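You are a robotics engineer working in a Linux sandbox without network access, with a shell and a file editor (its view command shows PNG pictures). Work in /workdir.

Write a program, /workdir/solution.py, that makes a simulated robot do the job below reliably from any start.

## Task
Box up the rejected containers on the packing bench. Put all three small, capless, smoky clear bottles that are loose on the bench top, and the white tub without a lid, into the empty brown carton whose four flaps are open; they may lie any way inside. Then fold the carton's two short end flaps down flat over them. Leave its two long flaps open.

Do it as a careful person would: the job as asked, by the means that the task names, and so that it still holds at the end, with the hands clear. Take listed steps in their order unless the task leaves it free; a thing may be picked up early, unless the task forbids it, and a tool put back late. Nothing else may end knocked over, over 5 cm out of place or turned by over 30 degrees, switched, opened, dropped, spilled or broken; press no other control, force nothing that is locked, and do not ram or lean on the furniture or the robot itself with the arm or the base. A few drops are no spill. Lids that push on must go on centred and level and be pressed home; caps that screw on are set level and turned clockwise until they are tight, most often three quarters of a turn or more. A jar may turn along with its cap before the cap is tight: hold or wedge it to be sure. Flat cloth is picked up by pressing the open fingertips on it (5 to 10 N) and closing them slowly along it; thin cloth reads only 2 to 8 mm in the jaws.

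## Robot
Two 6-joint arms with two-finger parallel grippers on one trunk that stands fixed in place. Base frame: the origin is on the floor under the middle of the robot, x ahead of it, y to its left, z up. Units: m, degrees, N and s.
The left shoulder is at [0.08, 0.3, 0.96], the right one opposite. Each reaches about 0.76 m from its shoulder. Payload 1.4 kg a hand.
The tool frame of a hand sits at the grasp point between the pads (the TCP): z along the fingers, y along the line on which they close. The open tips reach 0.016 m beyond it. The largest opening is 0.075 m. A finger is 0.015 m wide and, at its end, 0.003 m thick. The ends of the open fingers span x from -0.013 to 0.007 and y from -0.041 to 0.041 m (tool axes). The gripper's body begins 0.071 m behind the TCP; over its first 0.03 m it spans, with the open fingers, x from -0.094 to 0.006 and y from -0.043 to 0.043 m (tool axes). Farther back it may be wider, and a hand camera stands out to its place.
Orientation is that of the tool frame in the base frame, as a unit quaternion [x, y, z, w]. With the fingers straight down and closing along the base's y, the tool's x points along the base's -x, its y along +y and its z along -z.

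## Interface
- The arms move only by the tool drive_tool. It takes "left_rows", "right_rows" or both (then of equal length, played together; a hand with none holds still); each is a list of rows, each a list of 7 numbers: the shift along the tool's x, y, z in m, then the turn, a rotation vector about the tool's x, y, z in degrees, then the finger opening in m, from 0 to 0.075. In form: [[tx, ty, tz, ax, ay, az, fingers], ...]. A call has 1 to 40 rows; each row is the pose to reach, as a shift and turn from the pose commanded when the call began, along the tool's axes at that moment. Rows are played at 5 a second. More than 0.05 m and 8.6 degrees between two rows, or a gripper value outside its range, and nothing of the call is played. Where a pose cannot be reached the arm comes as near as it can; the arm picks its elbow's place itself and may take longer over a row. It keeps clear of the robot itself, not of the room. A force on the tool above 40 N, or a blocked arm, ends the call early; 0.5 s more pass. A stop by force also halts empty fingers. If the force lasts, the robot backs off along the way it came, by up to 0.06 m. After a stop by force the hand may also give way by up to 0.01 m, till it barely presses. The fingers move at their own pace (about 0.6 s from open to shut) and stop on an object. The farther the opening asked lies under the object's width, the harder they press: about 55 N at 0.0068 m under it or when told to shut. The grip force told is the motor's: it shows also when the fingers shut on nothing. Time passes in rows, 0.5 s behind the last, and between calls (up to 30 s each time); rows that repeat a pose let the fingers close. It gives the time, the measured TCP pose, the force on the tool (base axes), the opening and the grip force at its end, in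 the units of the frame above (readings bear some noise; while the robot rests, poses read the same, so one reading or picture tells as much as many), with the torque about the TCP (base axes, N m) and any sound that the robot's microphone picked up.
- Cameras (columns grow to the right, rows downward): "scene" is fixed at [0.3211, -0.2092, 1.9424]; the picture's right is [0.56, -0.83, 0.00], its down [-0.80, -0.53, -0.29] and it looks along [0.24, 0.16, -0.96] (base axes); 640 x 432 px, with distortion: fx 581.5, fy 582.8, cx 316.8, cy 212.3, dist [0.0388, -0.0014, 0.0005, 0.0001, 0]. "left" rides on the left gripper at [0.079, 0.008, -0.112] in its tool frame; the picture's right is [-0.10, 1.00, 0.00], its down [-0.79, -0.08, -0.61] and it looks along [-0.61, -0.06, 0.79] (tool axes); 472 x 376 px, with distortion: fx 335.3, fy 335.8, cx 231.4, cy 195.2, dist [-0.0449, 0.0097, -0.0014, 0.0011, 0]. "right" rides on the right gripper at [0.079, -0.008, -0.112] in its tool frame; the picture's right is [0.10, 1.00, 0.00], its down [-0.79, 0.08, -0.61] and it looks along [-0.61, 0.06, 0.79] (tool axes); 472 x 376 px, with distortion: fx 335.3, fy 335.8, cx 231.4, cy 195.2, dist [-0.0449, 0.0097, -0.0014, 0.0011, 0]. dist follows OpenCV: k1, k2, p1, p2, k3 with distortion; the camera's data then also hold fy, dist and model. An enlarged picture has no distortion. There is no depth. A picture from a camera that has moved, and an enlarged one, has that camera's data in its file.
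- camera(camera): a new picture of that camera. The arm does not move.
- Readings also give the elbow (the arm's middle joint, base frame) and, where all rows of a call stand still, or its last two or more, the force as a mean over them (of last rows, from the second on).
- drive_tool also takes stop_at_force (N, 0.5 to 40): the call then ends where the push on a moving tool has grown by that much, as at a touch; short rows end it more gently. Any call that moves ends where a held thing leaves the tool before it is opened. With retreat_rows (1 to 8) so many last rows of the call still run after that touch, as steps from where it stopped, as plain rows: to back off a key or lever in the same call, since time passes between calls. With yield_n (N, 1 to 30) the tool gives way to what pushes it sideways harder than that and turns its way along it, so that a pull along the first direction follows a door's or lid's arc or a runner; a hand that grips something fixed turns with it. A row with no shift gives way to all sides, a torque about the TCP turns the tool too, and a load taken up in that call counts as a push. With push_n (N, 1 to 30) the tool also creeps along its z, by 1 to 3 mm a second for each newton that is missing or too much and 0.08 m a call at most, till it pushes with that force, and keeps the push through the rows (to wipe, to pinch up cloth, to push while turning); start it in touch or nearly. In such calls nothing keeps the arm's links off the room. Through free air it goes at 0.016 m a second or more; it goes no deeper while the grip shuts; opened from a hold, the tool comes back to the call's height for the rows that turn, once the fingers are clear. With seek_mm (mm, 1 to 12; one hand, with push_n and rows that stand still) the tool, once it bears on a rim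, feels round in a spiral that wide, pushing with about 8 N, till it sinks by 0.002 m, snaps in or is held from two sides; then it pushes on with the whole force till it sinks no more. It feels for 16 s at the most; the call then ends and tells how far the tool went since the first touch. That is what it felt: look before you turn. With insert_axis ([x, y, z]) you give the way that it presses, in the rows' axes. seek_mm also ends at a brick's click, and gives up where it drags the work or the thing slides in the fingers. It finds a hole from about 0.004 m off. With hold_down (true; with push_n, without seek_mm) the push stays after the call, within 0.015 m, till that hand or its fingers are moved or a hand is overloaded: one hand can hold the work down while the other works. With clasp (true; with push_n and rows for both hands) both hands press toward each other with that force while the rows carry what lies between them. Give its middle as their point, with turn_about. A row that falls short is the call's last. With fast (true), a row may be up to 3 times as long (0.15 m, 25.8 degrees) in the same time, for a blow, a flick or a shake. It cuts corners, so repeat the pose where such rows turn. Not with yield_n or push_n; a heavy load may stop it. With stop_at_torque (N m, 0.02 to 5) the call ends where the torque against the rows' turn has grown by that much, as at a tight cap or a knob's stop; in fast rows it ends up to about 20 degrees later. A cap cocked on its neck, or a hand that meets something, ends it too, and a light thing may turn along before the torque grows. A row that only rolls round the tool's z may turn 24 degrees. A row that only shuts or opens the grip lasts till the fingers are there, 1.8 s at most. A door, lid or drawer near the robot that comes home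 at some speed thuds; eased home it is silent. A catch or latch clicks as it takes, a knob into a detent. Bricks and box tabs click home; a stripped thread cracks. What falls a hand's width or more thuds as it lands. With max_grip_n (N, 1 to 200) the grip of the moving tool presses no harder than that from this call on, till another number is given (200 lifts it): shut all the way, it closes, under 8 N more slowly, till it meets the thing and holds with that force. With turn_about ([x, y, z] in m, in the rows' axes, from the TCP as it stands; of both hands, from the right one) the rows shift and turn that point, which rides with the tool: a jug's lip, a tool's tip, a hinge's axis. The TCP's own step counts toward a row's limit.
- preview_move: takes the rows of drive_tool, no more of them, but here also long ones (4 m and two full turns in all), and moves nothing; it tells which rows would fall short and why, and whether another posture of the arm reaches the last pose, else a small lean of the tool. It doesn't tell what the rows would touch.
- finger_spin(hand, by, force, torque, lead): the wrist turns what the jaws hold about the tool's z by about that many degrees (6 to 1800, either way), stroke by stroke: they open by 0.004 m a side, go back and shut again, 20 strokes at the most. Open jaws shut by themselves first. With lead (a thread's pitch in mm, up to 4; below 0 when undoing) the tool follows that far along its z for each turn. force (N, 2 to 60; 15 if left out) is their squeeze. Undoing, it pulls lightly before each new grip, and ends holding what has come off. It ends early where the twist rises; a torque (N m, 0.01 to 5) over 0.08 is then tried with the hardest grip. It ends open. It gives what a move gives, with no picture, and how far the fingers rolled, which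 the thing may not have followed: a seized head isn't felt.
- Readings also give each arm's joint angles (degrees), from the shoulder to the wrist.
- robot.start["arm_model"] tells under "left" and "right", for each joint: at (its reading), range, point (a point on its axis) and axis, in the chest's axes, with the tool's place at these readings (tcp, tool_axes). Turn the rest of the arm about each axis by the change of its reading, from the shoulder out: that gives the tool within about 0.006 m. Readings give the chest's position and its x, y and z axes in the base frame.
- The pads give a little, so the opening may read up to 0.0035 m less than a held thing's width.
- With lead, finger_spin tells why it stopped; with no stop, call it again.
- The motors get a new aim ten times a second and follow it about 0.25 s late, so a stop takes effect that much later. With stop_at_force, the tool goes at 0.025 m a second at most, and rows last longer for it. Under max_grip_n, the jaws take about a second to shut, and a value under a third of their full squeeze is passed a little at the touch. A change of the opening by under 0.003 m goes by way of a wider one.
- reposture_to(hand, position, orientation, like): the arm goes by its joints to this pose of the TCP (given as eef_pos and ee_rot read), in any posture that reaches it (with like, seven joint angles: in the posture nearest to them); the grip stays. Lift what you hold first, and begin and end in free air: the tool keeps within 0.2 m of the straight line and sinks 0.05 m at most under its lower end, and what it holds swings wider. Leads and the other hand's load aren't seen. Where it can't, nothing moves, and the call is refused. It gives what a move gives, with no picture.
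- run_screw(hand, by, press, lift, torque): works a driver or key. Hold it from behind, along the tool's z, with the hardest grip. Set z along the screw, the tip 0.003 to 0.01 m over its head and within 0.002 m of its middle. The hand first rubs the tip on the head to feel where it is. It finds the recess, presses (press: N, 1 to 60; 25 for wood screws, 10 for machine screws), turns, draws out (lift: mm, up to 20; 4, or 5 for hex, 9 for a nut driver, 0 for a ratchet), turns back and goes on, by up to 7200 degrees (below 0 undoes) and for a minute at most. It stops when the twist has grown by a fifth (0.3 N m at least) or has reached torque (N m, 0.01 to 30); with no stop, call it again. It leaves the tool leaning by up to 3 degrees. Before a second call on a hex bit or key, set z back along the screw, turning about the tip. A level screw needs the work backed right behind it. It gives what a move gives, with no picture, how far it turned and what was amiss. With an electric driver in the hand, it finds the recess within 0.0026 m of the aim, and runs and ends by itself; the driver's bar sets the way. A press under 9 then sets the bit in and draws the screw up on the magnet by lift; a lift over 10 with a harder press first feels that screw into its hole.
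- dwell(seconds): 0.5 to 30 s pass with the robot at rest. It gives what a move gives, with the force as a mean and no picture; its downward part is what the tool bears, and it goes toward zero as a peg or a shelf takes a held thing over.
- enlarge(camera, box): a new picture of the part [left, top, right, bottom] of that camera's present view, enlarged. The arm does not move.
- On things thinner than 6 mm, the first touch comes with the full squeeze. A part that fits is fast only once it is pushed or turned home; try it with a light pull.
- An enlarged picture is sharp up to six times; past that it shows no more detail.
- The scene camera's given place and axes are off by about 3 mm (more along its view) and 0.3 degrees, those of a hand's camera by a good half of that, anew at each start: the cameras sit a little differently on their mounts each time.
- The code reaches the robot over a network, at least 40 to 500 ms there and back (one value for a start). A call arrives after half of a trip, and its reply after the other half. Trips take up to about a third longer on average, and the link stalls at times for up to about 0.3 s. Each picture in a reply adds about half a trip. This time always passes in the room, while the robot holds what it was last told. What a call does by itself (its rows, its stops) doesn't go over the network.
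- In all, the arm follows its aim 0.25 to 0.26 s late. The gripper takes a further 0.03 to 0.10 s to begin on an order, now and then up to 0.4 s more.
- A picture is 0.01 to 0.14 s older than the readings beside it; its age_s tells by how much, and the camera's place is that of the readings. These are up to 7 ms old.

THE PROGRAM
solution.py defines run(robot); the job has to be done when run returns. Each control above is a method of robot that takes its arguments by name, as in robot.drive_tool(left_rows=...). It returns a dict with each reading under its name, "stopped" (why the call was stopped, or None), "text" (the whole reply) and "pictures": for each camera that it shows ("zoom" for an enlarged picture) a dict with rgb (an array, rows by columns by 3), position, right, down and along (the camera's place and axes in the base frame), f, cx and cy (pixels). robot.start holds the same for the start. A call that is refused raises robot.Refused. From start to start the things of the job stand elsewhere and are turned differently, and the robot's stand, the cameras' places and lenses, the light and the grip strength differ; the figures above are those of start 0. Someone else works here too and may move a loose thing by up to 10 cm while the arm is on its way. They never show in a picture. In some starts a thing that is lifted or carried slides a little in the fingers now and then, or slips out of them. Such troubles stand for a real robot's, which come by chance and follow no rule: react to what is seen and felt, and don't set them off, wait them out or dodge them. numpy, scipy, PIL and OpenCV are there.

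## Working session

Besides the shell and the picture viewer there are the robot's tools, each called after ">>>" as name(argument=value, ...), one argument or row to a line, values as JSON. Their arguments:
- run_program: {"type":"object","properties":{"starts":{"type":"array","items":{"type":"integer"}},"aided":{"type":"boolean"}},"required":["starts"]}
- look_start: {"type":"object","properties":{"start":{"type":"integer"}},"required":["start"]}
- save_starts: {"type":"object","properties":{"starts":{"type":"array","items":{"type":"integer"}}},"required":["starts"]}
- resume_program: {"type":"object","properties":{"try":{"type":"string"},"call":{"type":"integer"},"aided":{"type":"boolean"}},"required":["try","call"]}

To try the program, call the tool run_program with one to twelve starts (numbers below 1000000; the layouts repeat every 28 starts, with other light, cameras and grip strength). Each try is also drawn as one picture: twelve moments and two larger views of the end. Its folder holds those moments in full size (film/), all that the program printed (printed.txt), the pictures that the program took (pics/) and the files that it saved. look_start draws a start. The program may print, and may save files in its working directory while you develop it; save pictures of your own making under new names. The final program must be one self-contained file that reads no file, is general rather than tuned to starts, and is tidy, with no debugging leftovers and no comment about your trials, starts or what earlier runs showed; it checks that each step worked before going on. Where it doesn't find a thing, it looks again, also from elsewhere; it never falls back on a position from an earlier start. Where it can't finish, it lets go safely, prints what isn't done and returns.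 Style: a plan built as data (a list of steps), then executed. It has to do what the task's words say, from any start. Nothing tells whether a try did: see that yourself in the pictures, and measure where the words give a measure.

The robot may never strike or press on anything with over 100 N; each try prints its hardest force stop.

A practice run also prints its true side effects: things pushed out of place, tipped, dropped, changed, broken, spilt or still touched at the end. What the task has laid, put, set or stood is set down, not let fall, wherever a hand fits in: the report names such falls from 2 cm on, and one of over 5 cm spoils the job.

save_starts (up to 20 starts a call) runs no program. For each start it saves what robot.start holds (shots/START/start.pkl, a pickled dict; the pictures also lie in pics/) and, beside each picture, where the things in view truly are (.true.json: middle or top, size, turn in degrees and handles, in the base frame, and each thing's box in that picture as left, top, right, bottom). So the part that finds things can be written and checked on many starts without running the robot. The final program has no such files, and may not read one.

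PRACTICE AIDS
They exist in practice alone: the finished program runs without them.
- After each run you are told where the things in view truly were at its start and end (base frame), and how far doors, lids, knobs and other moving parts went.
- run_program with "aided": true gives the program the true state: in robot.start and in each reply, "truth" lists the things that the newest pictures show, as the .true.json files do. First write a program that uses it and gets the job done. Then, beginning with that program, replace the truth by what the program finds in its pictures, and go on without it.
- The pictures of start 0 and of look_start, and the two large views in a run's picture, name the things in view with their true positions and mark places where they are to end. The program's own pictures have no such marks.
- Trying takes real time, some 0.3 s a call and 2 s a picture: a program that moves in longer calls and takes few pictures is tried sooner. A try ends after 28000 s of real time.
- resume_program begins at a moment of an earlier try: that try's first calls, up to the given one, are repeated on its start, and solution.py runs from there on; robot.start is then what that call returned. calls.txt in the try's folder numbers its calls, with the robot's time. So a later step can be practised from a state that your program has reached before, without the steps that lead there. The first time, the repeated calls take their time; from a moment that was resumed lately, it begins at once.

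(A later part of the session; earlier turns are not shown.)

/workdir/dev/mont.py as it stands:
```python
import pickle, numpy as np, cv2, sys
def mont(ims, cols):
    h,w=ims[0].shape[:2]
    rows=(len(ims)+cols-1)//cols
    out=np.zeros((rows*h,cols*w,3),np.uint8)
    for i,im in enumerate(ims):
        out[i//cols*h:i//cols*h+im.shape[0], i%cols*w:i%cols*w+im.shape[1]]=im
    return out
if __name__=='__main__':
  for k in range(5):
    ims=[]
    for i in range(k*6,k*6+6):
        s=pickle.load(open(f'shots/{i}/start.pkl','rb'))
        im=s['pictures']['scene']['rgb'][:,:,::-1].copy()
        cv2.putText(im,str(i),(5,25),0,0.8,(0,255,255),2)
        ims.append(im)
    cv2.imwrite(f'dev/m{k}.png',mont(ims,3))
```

```bash
cd /workdir; ls; ls runs | tail -20; cat dev/n.sh; cat dev/look.py; cat dev/common.py; wc -l src/*
```

```text
dev
pics
runs
shots
solution.py
src
start0
013_start74
013_start75
013_start82
013_start83
014_start82
015_start82
016_start82
017_start64
017_start76
017_start77
017_start78
017_start81
017_start83
018_start76
019_start103
019_start110
019_start57
019_start59
019_start76
019_start81
# compact notes of runs
for r in "$@"; do for d in /workdir/runs/$r; do echo "== $(basename $d)"; grep -vE "${V:-scores|fingers|support|sight|calib|survey|SLOW}" $d/notes.txt | sed 's/  */ /g' | cut -c1-${W:-150}; done; done
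exec(open('dev/common.py').read())
# usage: run t0 t1 [cams]
ims=[]; a=sys.argv[1:]
while a:
  run,t0,t1,cams=a[:4]; a=a[4:]
  for e in load_run(glob.glob('runs/*'+run)[-1]):
    if float(t0)<=e['t']<=float(t1) and e['cam'][0] in cams:
        v=remake(e); im=image(v)
        for it in true_items(e):
            if v.local(it.centre)[2]>0.05: draw_item(im,v,it)
        if e['cam']!='scene': im=im[::-1,::-1].copy()
        k=min(472/im.shape[1],376/im.shape[0]); im=cv2.resize(im,None,fx=k,fy=k,interpolation=cv2.INTER_AREA); pad=np.zeros((376,472,3),np.uint8); pad[:im.shape[0],:im.shape[1]]=im
        cv2.putText(pad,'%s %s %.0f'%(run,e['cam'],e['t']),(5,20),0,0.6,(0,255,255),1); ims.append(pad)
cv2.imwrite('dev/v.png',mont(ims[:12],min(4,len(ims))))
import sys,pickle,glob,time,json,os; sys.path.insert(0,'dev')
for f in sorted(glob.glob('src/[a-y]_*.py')): exec(compile(open(f).read(),f,'exec'))
from mont import mont
np.set_printoptions(precision=2,suppress=True,linewidth=200)
def is_item(t): return 'bottle' in t['name'] or 'tub' in t['name']
def kind_of(t): return 'bottle' if 'bottle' in t['name'] else 'tub'
def load_layout(i):
    th={}
    for c in ['scene','left','right']:
        for t in json.load(open(f'shots/{i}/pics/000_{c}.true.json'))['things']: th[(t['name'],tuple(t['centre']))]=t
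    return list(th.values())
def from_truth(th):
    c=[t for t in th if t['name']=='bench carton'][0]; fl=(103,100,109,106) if c['yaw']<0 else (100,103,106,109)
    return Carton([*c['centre'][:2],c['yaw']%180-90,*fl]),[Item(kind_of(t),t['centre']) for t in th if is_item(t)]
def draw_item(im,v,it,col=(0,255,0),k=1):
    h,r,a,_=contour_marks(it.kind)[:,:,None]; aside=unit(np.cross(unit(it.centre-v.position),it.axis)); away=np.cross(it.axis,aside)
    for u in v.project(it.centre+h*it.axis+r*(np.cos(np.radians(a))*aside+np.sin(np.radians(a))*away)): cv2.circle(im,tuple((((u+.5)*k-.5)*16).round().astype(int)),14,col,-1,cv2.LINE_AA,4)
def load_run(run): return pickle.load(open(run+'/log.pkl','rb'))['log']
def remake(e):
    pic=dict(e['pic']); pic['rgb']=cv2.imdecode(pic['rgb'],1); v=View(pic,e['position'],e['axes'])
    v.clear=np.unpackbits(e['clear'])[:v.clear.size].reshape(v.clear.shape); v.classify(e['bench']); return v
def image(v):
    im=(np.exp(np.dstack([v.colour[...,2]-v.colour[...,1],v.colour[...,2],v.colour[...,2]+v.colour[...,0]]))-6).clip(0,255).astype(np.uint8).copy(); im[v.clear==0]//=2; return im
def true_items(e):
    return [Item(kind_of(t),t['centre']) for t in e['truth'] or [] if is_item(t) and t['tilt']<5]
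  153 src/a_arm.py
  127 src/b_things.py
  292 src/c_vision.py
  191 src/d_plan.py
  174 src/e_robot.py
  285 src/f_job.py
  103 src/z_dbg.py
 1325 total
```

```bash
cd /workdir; cat src/a_arm.py src/b_things.py src/c_vision.py
```

```text
"""Pack three amber bottles and a white tub into the open carton, then fold its short flaps down.

The carton and the containers are found by matching models of them to the pictures. Each arm is calibrated by
looking at the carton, and every move is planned round the things on the bench. Lengths are in metres, joint angles
in radians and all other angles in degrees.
"""
from collections import Counter, namedtuple
from functools import partial

import cv2
import numpy as np
from scipy.optimize import minimize
from scipy.spatial.transform import Rotation

UP = np.array([0.0, 0.0, 1.0])
SIDES = {"left": 1, "right": -1}


class Setback(Exception):
    """Something did not go as planned; the step may be tried again."""


def unit(v):
    return v / np.linalg.norm(v, axis=-1, keepdims=True)


def dot(a, b):
    return (a * b).sum(-1)


def grid(*ranges):
    """All combinations of the given values, one row for each range."""
    return np.stack(np.meshgrid(*ranges, indexing="ij"), -1).reshape(-1, len(ranges)).T


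def ramp(value, zero, one):
    return np.clip((value - zero) / (one - zero), 0, 1).astype(np.float32)


def bearing(v):
    return np.degrees(np.arctan2(v[..., 1], v[..., 0]))


def turn(axis, degrees):
    """Rotation matrices about a coordinate axis."""
    a = np.radians(np.asarray(degrees, float))
    i, j = {"x": (1, 2), "y": (2, 0), "z": (0, 1)}[axis]
    m = np.broadcast_to(np.eye(3), a.shape + (3, 3)).copy()
    m[..., i, i] = m[..., j, j] = np.cos(a)
    m[..., j, i], m[..., i, j] = np.sin(a), -np.sin(a)
    return m


def tool_axes(heading, pitch, roll=0.0):
    """The tool's axes with the fingers leaning from straight down by pitch, towards heading."""
    return turn("z", heading) @ turn("y", 180 - np.asarray(pitch, float)) @ turn("z", roll)


# ---------------------------------------------------------------- the arm

SHOULDER_OUT, UPPER_ARM, FOREARM, WRIST_LINK, TCP_AHEAD, TCP_ASIDE = 0.02, 0.264, 0.2522, 0.0739, 0.1663, 0.044
JOINT_LOW = np.radians([-120, -80, 15, -70, -84, -112])
JOINT_HIGH = np.radians([120, 110, 155, 97, 84, 112])
JOINT_LEVER = np.array([0.55, 0.55, 0.4, 0.25, 0.17, 0.12])
WIDE_OPEN = 0.075
CAMERA_PLACE = np.array([0.079, 0, -0.112])
# A finger in slices: its z, how far its back reaches along x, and its thickness.
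FINGER = [(0.016, -0.008, 0.003), (0.002, -0.017, 0.006), (-0.014, -0.029, 0.010),
          (-0.030, -0.047, 0.016), (-0.047, -0.091, 0.024), (-0.066, -0.094, 0.024)]


class Arm:
    """An arm's kinematics. Its errors are the offsets of its six joint readings, then the shift of its base."""

    def __init__(self, side, errors=(0.0,) * 9):
        self.side, self.sign, self.offsets = side, SIDES[side], np.array(errors[:6])
        self.base = np.array([0.06, 0.3 * self.sign, 0.96]) + errors[6:]

    def chain(self, q):
        """The TCP, the tool's axes, and each joint's origin and axis."""
        q = q + self.offsets
        c, s = np.cos(q[..., :1]), np.sin(q[..., :1])
        out, across = np.concatenate([c, s, 0 * c], -1), np.concatenate([-s, c, 0 * c], -1)
        lean = np.cumsum(q[..., 1:4], -1)[..., None]
        links = np.sin(lean) * out[..., None, :] + np.cos(lean) * UP
        shoulder = self.base + SHOULDER_OUT * out
        elbow = shoulder + UPPER_ARM * links[..., 0, :]
        knuckle = elbow + FOREARM * links[..., 1, :]
        wrist = knuckle + WRIST_LINK * links[..., 2, :]
        under = np.cross(across, links[..., 2, :])
        z = np.cos(q[..., 4:5]) * links[..., 2, :] + np.sin(q[..., 4:5]) * across
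        x = np.cos(q[..., 5:]) * under + np.sin(q[..., 5:]) * np.cross(z, under)
        origins = np.stack([self.base + 0 * out, shoulder, elbow, knuckle, wrist, wrist], -2)
        axes = np.stack([UP + 0 * out, across, across, across, -under, z], -2)
        return wrist + TCP_AHEAD * z + TCP_ASIDE * x, np.stack([x, np.cross(z, x), z], -1), origins, axes

    def pose(self, q):
        return self.chain(q)[:2]

    def joints(self, p, rot, least_bend=0.0):
        """The joint angles for tool poses, elbow up; an arm that cannot reach a pose points towards it."""
        x, z = rot[..., 0], rot[..., 2]
        wrist = p - TCP_AHEAD * z - TCP_ASIDE * x - self.base
        out = unit(wrist * [1, 1, 0])
        across = np.cross(UP, out)
        link = unit(z - dot(z, across)[..., None] * across)
        knuckle = wrist - WRIST_LINK * link - SHOULDER_OUT * out
        cosine = (dot(knuckle, knuckle) - UPPER_ARM ** 2 - FOREARM ** 2) / (2 * UPPER_ARM * FOREARM)
        elbow = np.arccos(np.clip(cosine, -1, np.cos(least_bend)))
        shoulder = (np.arctan2(dot(knuckle, out), knuckle[..., 2])
                    - np.arctan2(FOREARM * np.sin(elbow), UPPER_ARM + FOREARM * np.cos(elbow)))
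        under = np.cross(across, link)
        return np.stack(np.broadcast_arrays(
            np.arctan2(out[..., 1], out[..., 0]), shoulder, elbow,
            np.arctan2(dot(link, out), link[..., 2]) % (2 * np.pi) - shoulder - elbow,
            np.arcsin(dot(z, across)), np.arctan2(dot(np.cross(under, x), z), dot(under, x))), -1) - self.offsets

    def hand(self, opening):
        """Fingers, gripper body and camera as spheres: rows of x, y, z and radius in the tool's axes."""
        spheres = [(x, sign * (opening / 2 + thick - 0.002), z, 0.002) for sign in (-1, 1)
                   for z, back, thick in FINGER for x in np.linspace(0.005, back + 0.002, int(-back / 0.02) + 2)]
        spheres += [(x, y, -0.075, 0.012) for x in np.linspace(-0.004, -0.084, 5) for y in (-0.033, 0.033)]
        spheres += [(x, y, -0.075, 0.012) for x in (-0.004, -0.084) for y in (-0.011, 0.011)]
        spheres += [(-0.044, 0, z, 0.031) for z in np.linspace(-0.1, -0.17, 4)] + [(-0.08, 0, -0.098, 0.018)]
        spheres += [(x, 0.006 * self.sign, -0.121, 0.006) for x in np.linspace(0, 0.064, 5)]
        return np.array(spheres + [(0.086, 0.008 * self.sign, -0.12, 0.017)])

    def spheres(self, q, hand):
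        """Centres and radii of the spheres of hand, wrist and forearm, and how many joints move each."""
        p, rot, origins, axes = self.chain(q)
        elbow, knuckle, wrist = (origins[..., k:k + 1, :] for k in (2, 3, 4))
        share = np.linspace(0, 1, 8)[:, None]
        centres = [p[..., None, :] + hand[:, :3] @ np.swapaxes(rot, -1, -2),
                   wrist + 0.052 * axes[..., 4:5, :], (wrist + knuckle) / 2, knuckle + share * (elbow - knuckle)]
        radii = np.r_[hand[:, 3], 0.036, 0.034, np.full(8, 0.033)]
        return np.concatenate(centres, -2), radii, np.r_[np.full(len(hand), 6), 4, 4, np.full(8, 3)]

    def lowest(self, q, hand):
        centres, radii, _ = self.spheres(q, hand)
        return (centres[..., 2] - radii).min(-1)

    def clearance(self, q, hand, solids):
        centres, radii, _ = self.spheres(q, hand)
        return np.min([(solid.distance(centres) - radii).min(-1) for solid in solids], 0)

    def gaps(self, p, rot, hand, solids):
        """The room to spare at each tool pose, from the solids and from full stretch; -1 where it is out of reach."""
        q, gaps = self.joints(p, rot), np.full(len(p), -1.0)
        reachable = ((q >= JOINT_LOW) & (q <= JOINT_HIGH)).all(-1)
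        if reachable.any():
            slack = 0.3 * (np.cos(JOINT_LOW[2]) - np.cos(q[reachable, 2]))
            gaps[reachable] = np.minimum(self.clearance(q[reachable], hand, solids), slack)
        return gaps


# ---------------------------------------------------------------- the things on the bench

BENCH_Z = 0.82
FLOOR_Z = BENCH_Z + 0.006
HALF_LENGTH, HALF_WIDTH, WALL_HEIGHT = 0.155, 0.105, 0.102
Flap = namedtuple("Flap", "facing hinge_out hinge_z half_width length")
# The left and right short flaps, then the near and far long ones.
FLAPS = [Flap(facing, 0.1535, BENCH_Z + 0.1, 0.0995, 0.0995) for facing in (90, -90)]
FLAPS += [Flap(facing, 0.1032, BENCH_Z + 0.105, 0.1537, 0.1023) for facing in (180, 0)]
Shape = namedtuple("Shape", "count radius length mouth_radius")
SHAPES = {"bottle": Shape(3, 0.023, 0.085, 0.0165), "tub": Shape(1, 0.031, 0.097, 0.031)}


class Solid:
    """A box, or a cylinder along its own z, given by its half sizes."""

    def __init__(self, centre, axes, half, is_round=False):
        self.centre, self.axes, self.half, self.is_round = np.array(centre, float), axes, np.array(half), is_round

    def distance(self, points):
        local = (points - self.centre) @ self.axes
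        a, b, c = np.moveaxis(np.abs(local) - self.half, -1, 0)
        if self.is_round:
            a, b = np.hypot(local[..., 0], local[..., 1]) - self.half[0], -1
        inside = np.minimum(np.maximum(np.maximum(a, b), c), 0)
        return np.sqrt(np.maximum(a, 0) ** 2 + np.maximum(b, 0) ** 2 + np.maximum(c, 0) ** 2) + inside

    def corners(self):
        return self.centre + (grid([-1, 1], [-1, 1], [-1, 1]).T * self.half) @ self.axes.T

    def ray_depth(self, origin, rays):
        """How far along each ray the box is met, or 10 where it is missed."""
        start, rays = (origin - self.centre) @ self.axes, rays @ self.axes + 1e-12
        middle, span = -start / rays, self.half / np.abs(rays)
        near, far = (middle - span).max(-1), (middle + span).min(-1)
        return np.where((near < far) & (far > 0), near, 10.0)


def slab(front, top):
    """Everything beyond x = front and below z = top."""
    return Solid([front + 1, 0, top - 1], np.eye(3), (1, 2, 1))


def bench_part(right, left):
    """The corners of the space between two values of y in which loose things may stand."""
    return grid([0.46, 0.84], [right, left], [BENCH_Z, BENCH_Z + 0.1]).T


class Carton:
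    """The carton's x, y and yaw, then the angles of its flaps, counted from lying shut."""

    def __init__(self, state):
        self.state = np.array(state, float)
        self.origin, self.yaw, self.angles = np.r_[self.state[:2], 0], self.state[2], self.state[3:]
        self.axes = turn("z", self.yaw)

    def local(self, points):
        return (points - self.origin) @ self.axes

    def world(self, points):
        return self.origin + np.asarray(points) @ self.axes.T

    def holds(self, point, margin=0.0):
        return bool((np.abs(self.local(point)[:2]) < np.array([HALF_WIDTH, HALF_LENGTH]) + margin).all())

    def with_short_flaps(self, angles):
        return Carton(np.r_[self.state[:3], angles, self.angles[2:]])

    def flap(self, index, angle):
        """A flap at that angle, with its x pointing to its outer face and its z away from the hinge."""
        flap = FLAPS[index]
        wall = turn("z", self.yaw + flap.facing)
        axes = wall @ turn("y", angle - 90)
        centre = self.origin + flap.hinge_out * wall[:, 0] + flap.hinge_z * UP + flap.length / 2 * axes[:, 2]
        return Solid(centre, axes, (0.0015, flap.half_width, flap.length / 2))

    def flaps(self):
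        return [self.flap(index, angle) for index, angle in enumerate(self.angles)]

    def solids(self):
        walls, middle = [], self.origin + (BENCH_Z + WALL_HEIGHT / 2) * UP
        for flap in FLAPS:
            axes = turn("z", self.yaw + flap.facing)
            half = (0.0015, flap.half_width + 0.003, WALL_HEIGHT / 2 + 0.001)
            walls.append(Solid(middle + flap.hinge_out * axes[:, 0], axes, half))
        return walls + self.flaps()

    def corners(self):
        """The corners of the body and of each flap."""
        body = Solid(self.origin + (BENCH_Z + WALL_HEIGHT / 2) * UP, self.axes,
                     (HALF_WIDTH, HALF_LENGTH, WALL_HEIGHT / 2))
        return np.array([solid.corners() for solid in [body] + self.flaps()])


class Item:
    """A bottle or the tub; its axis points to its mouth."""

    def __init__(self, kind, centre, axis=UP, upright=True):
        self.kind, self.shape, self.upright = kind, SHAPES[kind], upright
        self.centre, self.axis = np.array(centre, float), np.array(axis, float)

    def moved(self, shift, rot=np.eye(3)):
        return Item(self.kind, shift + rot @ self.centre, rot @ self.axis, self.upright)

    def held(self, p, rot):
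        """The same thing in the axes of a tool at that pose."""
        return self.moved(-p @ rot, rot.T)

    def solid(self, margin=0.0):
        x = unit(np.cross(self.axis, [0.8, 0.1, 0.6]))
        half = np.array([self.shape.radius, self.shape.radius, self.shape.length / 2]) + margin
        return Solid(self.centre, np.c_[x, np.cross(self.axis, x), self.axis], half, True)

    def spheres(self):
        radius, reach = self.shape.radius, self.shape.length / 2
        around = np.radians(np.arange(0, 360, 45))
        rim = np.c_[np.cos(around), np.sin(around)] * (radius - 0.005)
        local = [(0, 0, z, radius) for z in np.array([-1, 0, 1]) * (reach - radius)]
        local = np.array(local + [(x, y, z, 0.005) for x, y in rim for z in (0.005 - reach, reach - 0.005)])
        return np.c_[self.centre + local[:, :3] @ self.solid().axes.T, local[:, 3]]


def missing(items):
    """How many of each kind there are besides these."""
    return Counter({kind: shape.count for kind, shape in SHAPES.items()}) - Counter(item.kind for item in items)


# ---------------------------------------------------------------- seeing

# Colours are logarithms: of red over green, of green over blue, and of green.
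BENCH_COLOUR = np.array([0.03, 0.1, 4.9])
FOUND_LIKENESS, SIGHTED_LIKENESS = 0.4, 0.34
LYING_HANDICAP = {"bottle": 0.05, "tub": 0.15}


def read(image, pixels):
    """The image's values at any array of pixel positions; zero outside the image."""
    count = pixels.size // 2
    rows = np.resize(pixels.astype(np.float32), (count // 1024 + 1, 1024, 2))
    values = cv2.remap(image, rows, None, cv2.INTER_LINEAR)
    return values.reshape(-1, *image.shape[2:])[:count].reshape(pixels.shape[:-1] + image.shape[2:])


def camera_pose(picture):
    axes = np.c_[picture["right"], picture["down"], picture["along"]]
    return np.array(picture["position"], float), Rotation.from_matrix(axes).as_matrix()


class View:
    """An undistorted picture, the pose of its camera, and maps of what it shows."""

    def __init__(self, picture, position, axes):
        self.position, self.axes = position, axes
        self.focal = np.array([picture["f"], picture.get("fy", picture["f"])])
        self.centre = np.array([picture["cx"], picture["cy"]])
        rgb = np.asarray(picture["rgb"], np.float32)
        self.size = rgb.shape[1::-1]
        if picture.get("dist") is not None:
            lens = np.vstack([np.c_[np.diag(self.focal), self.centre], UP])
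            maps = cv2.initUndistortRectifyMap(lens, np.array(picture["dist"]), None, lens, self.size, cv2.CV_32FC1)
            rgb = cv2.remap(rgb, *maps, cv2.INTER_LINEAR, borderMode=cv2.BORDER_REPLICATE)
        red, green, blue = np.moveaxis(np.log(cv2.GaussianBlur(rgb, (0, 0), 0.8) + 6), -1, 0)
        self.colour = np.dstack([red - green, green - blue, green])
        self.clear = np.ones(green.shape, np.uint8)
        self.amber = self.cardboard = self.pale = self.bright_line = self.edges = self.depth = None

    def local(self, points):
        return (points - self.position) @ self.axes

    def pixels(self, local):
        return self.centre + self.focal * local[..., :2] / np.maximum(local[..., 2:], 0.01)

    def project(self, points):
        return self.pixels(self.local(points))

    def cover(self, spheres):
        """A mask of the convex hull of the spheres."""
        ring = np.radians(np.arange(0, 360, 30))
        rims = self.local(spheres[:, None, :3]) + spheres[:, None, 3:] * np.c_[np.cos(ring), np.sin(ring), 0 * ring]
        hull = cv2.convexHull(self.pixels(rims).reshape(-1, 2).round().astype(np.int32))
        return cv2.fillConvexPoly(np.zeros_like(self.clear), hull, 1) > 0

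    def bench_colour(self, carton):
        """The colour of the bench top beside the carton, or None if too little of it shows."""
        points = grid(np.arange(0.5, 0.75, 0.01), np.arange(-0.6, 0.6, 0.01), [BENCH_Z]).T
        if carton:
            bulk = Solid(carton.origin + BENCH_Z * UP, carton.axes, (HALF_WIDTH + 0.02, HALF_LENGTH + 0.02, 0.21))
            points = points[bulk.ray_depth(self.position, points - self.position) > 1]
        pixels = self.project(points)
        colours = read(self.colour, pixels)[read(self.clear, pixels) > 0]
        colours = colours[(np.abs(colours - BENCH_COLOUR) < [0.2, 0.2, 1.2]).all(1)]
        return np.median(colours, 0) if len(colours) > 100 else None

    def classify(self, bench):
        """Map cardboard and amber by their colour against the bench's, and edges by their doubled direction."""
        red, yellow, light = np.moveaxis(self.colour - bench, -1, 0)
        self.amber = ramp(red, 0.08, 0.2) * ramp(light - 2 * red, -1.3, -1.6)
        self.cardboard = ramp(red + yellow, 0.08, 0.3) * ramp(yellow - red, 0.32, 0.2) * (1 - self.amber)
        self.pale = ramp(np.hypot(red, yellow - 0.05), 0.22, 0.12) * ramp(light, -1.4, -1.0)
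        brighter = cv2.morphologyEx(light - red - yellow, cv2.MORPH_TOPHAT, np.ones((7, 7)))
        self.bright_line = cv2.GaussianBlur(ramp(brighter, 0.03, 0.1) * ramp(light, -0.6, -0.3), (0, 0), 1.0)
        dx, dy = (cv2.Sobel(self.colour, cv2.CV_32F, *order, scale=1 / 8) for order in ((1, 0), (0, 1)))
        xx, yy, xy = (cv2.GaussianBlur(dot(a, b), (0, 0), 1.0) for a, b in ((dx, dx), (dy, dy), (dx, dy)))
        self.edges = cv2.GaussianBlur(np.dstack([xx - yy, 2 * xy]) / (xx + yy + 0.015 ** 2)[..., None], (0, 0), 1.0)

    def limit(self, solids):
        """Note how far each pixel sees before one of the boxes is in the way."""
        across = (np.dstack(np.meshgrid(*(np.arange(1, n, 3) for n in self.size))) - self.centre) / self.focal
        rays = across @ self.axes.T[:2] + self.axes[:, 2]
        depth = np.min([solid.ray_depth(self.position, rays) for solid in solids], 0).astype(np.float32)
        self.depth = cv2.resize(cv2.erode(depth, None), self.size, interpolation=cv2.INTER_NEAREST) * self.clear

    def hide(self, item):
        self.depth[self.cover(item.spheres() + [0, 0, 0, 0.002])] = 0

    def sees(self, points):
        local = self.local(points)
        return (local[..., 2] > 0.03) & (local[..., 2] < read(self.depth, self.pixels(local).round()))

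    def edge_match(self, points, tangents):
        """From -1 to 1, how well the picture's edges run along the tangents at the points."""
        pixels = self.project(points)
        dx, dy = np.moveaxis(unit(self.project(points + 1e-4 * tangents) - pixels + 1e-9), -1, 0)
        return -dot(read(self.edges, pixels), np.stack([dx * dx - dy * dy, 2 * dx * dy], -1))


def outline(view, boxes):
    """Points along the joint outline of boxes: as weights of the boxes' corners, and their outward normals."""
    covered, corners = np.zeros_like(view.clear), np.vstack(boxes)
    pixels, single = view.pixels(corners), np.eye(len(corners))
    weights, normals = [], []
    for first in range(0, len(corners), 8):
        hull = first + cv2.convexHull(pixels[first:first + 8].astype(np.float32), returnPoints=False)[:, 0]
        cv2.fillConvexPoly(covered, (16 * pixels[hull]).round().astype(np.int32), 1, shift=4)
        following = np.roll(hull, -1)
        sides = pixels[following] - pixels[hull]
        walked = np.r_[0, np.cumsum(np.linalg.norm(sides, axis=1))]
        share, side = np.modf(np.interp(np.arange(0.5, walked[-1], 4), walked, np.arange(len(walked))))
        side, share = side.astype(int), share[:, None]
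        weights.append((1 - share) * single[hull[side]] + share * single[following[side]])
        normals.append(unit(sides[side])[:, ::-1] * [1, -1])
    weights, normals = np.vstack(weights), np.vstack(normals)
    pixels = view.pixels(weights @ corners)
    shown = (read(covered, pixels + 2.5 * normals) == 0) & (read(view.clear, pixels) > 0)
    return weights[shown], normals[shown]


def fit_carton(views, model, spread, widths):
    """Find the parameters, about zero with the given spread, that lay the carton's outline on its edges.

    The model gives the carton's corners in each camera's axes. Each outline point is drawn to the cardboard edges
    near it, within a width in pixels that shrinks. Also returns how well each view bears the outline out, 0 to 1.
    """
    count = len(spread)
    params = np.zeros(count)
    for width in widths:
        steps = np.arange(-int(4 * width) - 2, int(4 * width) + 3.0)
        shapes = np.array([model(p * spread) for p in params + np.vstack([np.zeros(count), 0.01 * np.eye(count)])])
        slopes, edges, owners = [], [], []
        for k, view in enumerate(views):
            weights, normals = outline(view, shapes[0, k])
            pixels = view.pixels(weights @ shapes[:, k].reshape(count + 1, -1, 3))
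            across = pixels[0][:, None] + normals[:, None] * steps[:, None]
            profile, clear = read(view.cardboard, across), read(view.clear, across)
            edges.append(np.maximum(profile[:, :-4] - profile[:, 4:], 0) ** 2 * clear[:, :-4] * clear[:, 4:])
            slopes.append(100 * dot(pixels[1:] - pixels[0], normals).T)
            owners += [k] * len(normals)
        slopes, edges, steps, change = np.vstack(slopes), np.vstack(edges), steps[2:-2], np.zeros(count)
        for _ in range(8):
            near = edges * np.exp(-0.5 * ((steps - (slopes @ change)[:, None]) / width) ** 2)
            mass = near.sum(1) + 1e-9
            trust = mass / (mass + 0.5)
            pull = slopes.T * trust / (4 * width ** 2)
            change = np.linalg.solve(pull @ slopes + np.eye(count), pull @ (near @ steps / mass) - params)
        params = params + change
    return params * spread, np.bincount(owners, trust, len(views)) / (np.bincount(owners, None, len(views)) + 10)


def spot_carton(view):
    """Roughly where a patch of cardboard of the open carton's size lies on the bench."""
    x, y, yaw = grid(np.arange(0.5, 0.74, 0.01), np.arange(-0.3, 0.31, 0.01), np.arange(-25, 26, 5))
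    u, v = grid(np.linspace(-1, 1, 7), np.linspace(-1, 1, 9))
    border = np.maximum(np.abs(u), np.abs(v)) == 1
    inner = np.c_[u * (HALF_WIDTH + 0.01), v * (HALF_LENGTH + 0.005), 0 * u + BENCH_Z + 0.16]
    outer = np.c_[u * (HALF_WIDTH + 0.055), v * (HALF_LENGTH + 0.045), 0 * u + BENCH_Z + 0.16][border]
    inside, outside = (read(view.cardboard, view.project(np.c_[x, y, 0 * x][:, None] + points @ turn("z", -yaw)))
                       for points in (inner, outer))
    best = np.argmax(2 * inside.mean(1) - outside.mean(1))
    return Carton([x[best], y[best], yaw[best], 102, 102, 107, 107])


def refine_carton(view, guess):
    spread = np.array([0.015, 0.015, 4, 4, 4, 4, 4])
    change, support = fit_carton([view], lambda p: [view.local(Carton(guess.state + p).corners())], spread,
                                 (12, 8, 5, 3, 2, 1.2, 1.2))
    return Carton(guess.state + change), support[0]


def flap_angle(view, carton, index):
    """The angle at which a short flap's three free edges lie best on the edges in the view."""
    angles, share = np.arange(-6, 136), np.linspace(-0.9, 0.9, 16)
    marks = np.vstack([grid([1], share, [1]).T, grid([1], [-1, 1], share[::2]).T])
    flaps = [carton.flap(index, angle) for angle in angles]
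    points = np.array([flap.centre + (marks * flap.half) @ flap.axes.T for flap in flaps])
    tangents = np.array([np.where(marks[:, 2:] == 1, flap.axes[:, 1], flap.axes[:, 2]) for flap in flaps])
    view.limit(carton.solids()[:4] + carton.flaps()[2:])
    scores = view.edge_match(points, tangents) * view.sees(points + 0.004 * unit(view.position - points))
    return angles[np.argmax(scores.sum(1))]


def contour_marks(kind):
    """Points on a container's contour, as rows of height, radius, angle round it and whether it is on a rim."""
    shape = SHAPES[kind]
    top = shape.length / 2
    shoulder = top - (0.03 if kind == "bottle" else 0.008)
    marks = [(top, shape.mouth_radius - 0.001, angle, 1) for angle in range(0, 360, 20)]
    marks += [(0.002 - top, shape.radius - 0.002, angle, 1) for angle in range(210, 331, 24)]
    marks += [(z, shape.radius - 0.0005, angle, 0) for z in np.linspace(0.008 - top, shoulder, 6) for angle in (0, 180)]
    if kind == "bottle":
        marks += [(z, shape.mouth_radius, angle, 0) for z in (top - 0.003, top - 0.008) for angle in (0, 180)]
        marks += [(shoulder + 0.002, shape.radius - 0.001, angle, 1) for angle in range(30, 151, 30)]
    return np.array(marks).T


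def likeness(views, kind, centres, axes):
    """From -1 to 1, how well the views show such a container at each of the poses."""
    height, radius, angle, on_rim = contour_marks(kind)[:, :, None]
    cos, sin = np.cos(np.radians(angle)), np.sin(np.radians(angle))
    total, seen = np.zeros(len(centres)), np.zeros(len(centres))
    for view in views:
        ray = unit(centres - view.position)[:, None]
        aside = unit(np.cross(ray, axes[:, None]) + 1e-9)
        away = np.cross(axes[:, None], aside)
        rim = radius * (cos * aside + sin * away)
        points = centres[:, None] + height * axes[:, None] + rim
        tangents = np.where(on_rim, cos * away - sin * aside, np.cross(aside, ray))
        contour, just_within, within = (view.project(points + k * (centres[:, None] - points)) for k in (0, 0.07, 0.3))
        match = view.edge_match(points, tangents)
        if kind == "bottle":
            match = 0.6 * match + 0.6 * read(view.amber, within) - 0.2
        else:
            mouth = read(view.bright_line, contour) - read(view.bright_line, within) - 0.3
            mouth *= (height[:, 0] == height.max()) * ramp(-dot(ray, axes[:, None]), 0.1, 0.5)
            match = 0.8 * match + 0.6 * mouth + read(view.pale, just_within) - 1
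        visible = view.sees(points)
        total += (match * visible).mean(1)
        seen += visible.mean(1)
    return total / (seen + 0.25)


def resting(kind, carton, x, y, heading=None):
    """Centres and axes of containers on the bench or the carton's floor, upright or lying towards heading."""
    shape = SHAPES[kind]
    u, v, _ = np.abs(carton.local(np.c_[x, y, 0 * x])).T
    ground = np.where((u < HALF_WIDTH) & (v < HALF_LENGTH), FLOOR_Z, BENCH_Z)
    if heading is None:
        return np.c_[x, y, ground + shape.length / 2], np.tile(UP, (len(x), 1))
    return np.c_[x, y, ground + shape.radius], turn("z", heading)[:, :, 0]


def best_item(views, kind, carton, places, lying):
    """The pose, at or near one of the places, that looks most like such a container, and its likeness."""
    poses = np.vstack([places.T, np.zeros(len(places))])
    offsets = [grid([0], [0], np.arange(0, 360, 15) if lying else [0])]
    offsets += [grid(*[step * np.arange(-2, 3)] * 2, [-2e3 * step, 0, 2e3 * step] if lying else [0])
                for step in (0.003, 0.001)]
    for offset, keep in zip(offsets, (30, 5, 1)):
        poses = (poses[:, :, None] + offset[:, None]).reshape(3, -1)
        centres, axes = resting(kind, carton, poses[0], poses[1], poses[2] if lying else None)
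        scores = np.concatenate([likeness(views, kind, centres[k:k + 4000], axes[k:k + 4000])
                                 for k in range(0, len(centres), 4000)])
        best = np.argsort(-scores)[:keep]
        poses = poses[:, best]
    return Item(kind, centres[best[0]], axes[best[0]], not lying), scores[best[0]]


def find_items(views, carton, known):
    """The known containers and the further ones that the views show, on the bench or in the carton."""
    items = list(known)
    for view in views:
        view.limit(carton.solids())
        for item in known:
            view.hide(item)
    for kind in missing(known).elements():
        shape, best, best_score = SHAPES[kind], None, FOUND_LIKENESS
        for lying, step in ((False, 0.005), (True, 0.008)):
            places = grid(np.arange(0.47, 0.87, step), np.arange(-0.7, 0.7, step)).T
            centres = resting(kind, carton, *places.T, 0 * places[:, 0] if lying else None)[0]
            free = np.min([s.distance(centres) for s in carton.solids()[:4] + [i.solid() for i in items]], 0)
            hints = [view.sees(centres) * (read(cv2.dilate(view.amber, None, iterations=6), view.project(centres))
                                           if kind == "bottle" else 1) for view in views]
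            places = places[(free > 0.7 * shape.radius) & (np.max(hints, 0) > 0.5)]
            if len(places) and best_score < 0.55:
                item, score = best_item(views, kind, carton, places, lying)
                score -= lying * LYING_HANDICAP[kind]
                if score > best_score:
                    best, best_score = item, score
        if best is not None:
            items.append(best)
            for view in views:
                view.hide(best)
    return items


def sight(view, item, carton, least_likeness):
    """The container where a view from close by shows it, about where it is expected."""
    view.limit(carton.solids())
    ray = unit(item.centre - view.position)
    aside = unit(np.cross(ray, UP))
    axes, best = np.array([aside, np.cross(aside, ray), ray]), np.zeros(3)
    for step, counts in ((0.0015, (12, 8, 0)), (0.0006, (3, 3, 7))):
        shifts = best + grid(*[np.arange(-count, count + 1) for count in counts]).T * [step, step, 0.002]
        scores = likeness([view], item.kind, item.centre + shifts @ axes, np.tile(item.axis, (len(shifts), 1)))
        best = shifts[np.argmax(scores - 200 * dot(shifts, shifts))]
    if scores.max() < least_likeness:
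        raise Setback(f"the {item.kind} is no longer where it was")
    return item.moved(best @ axes)
```

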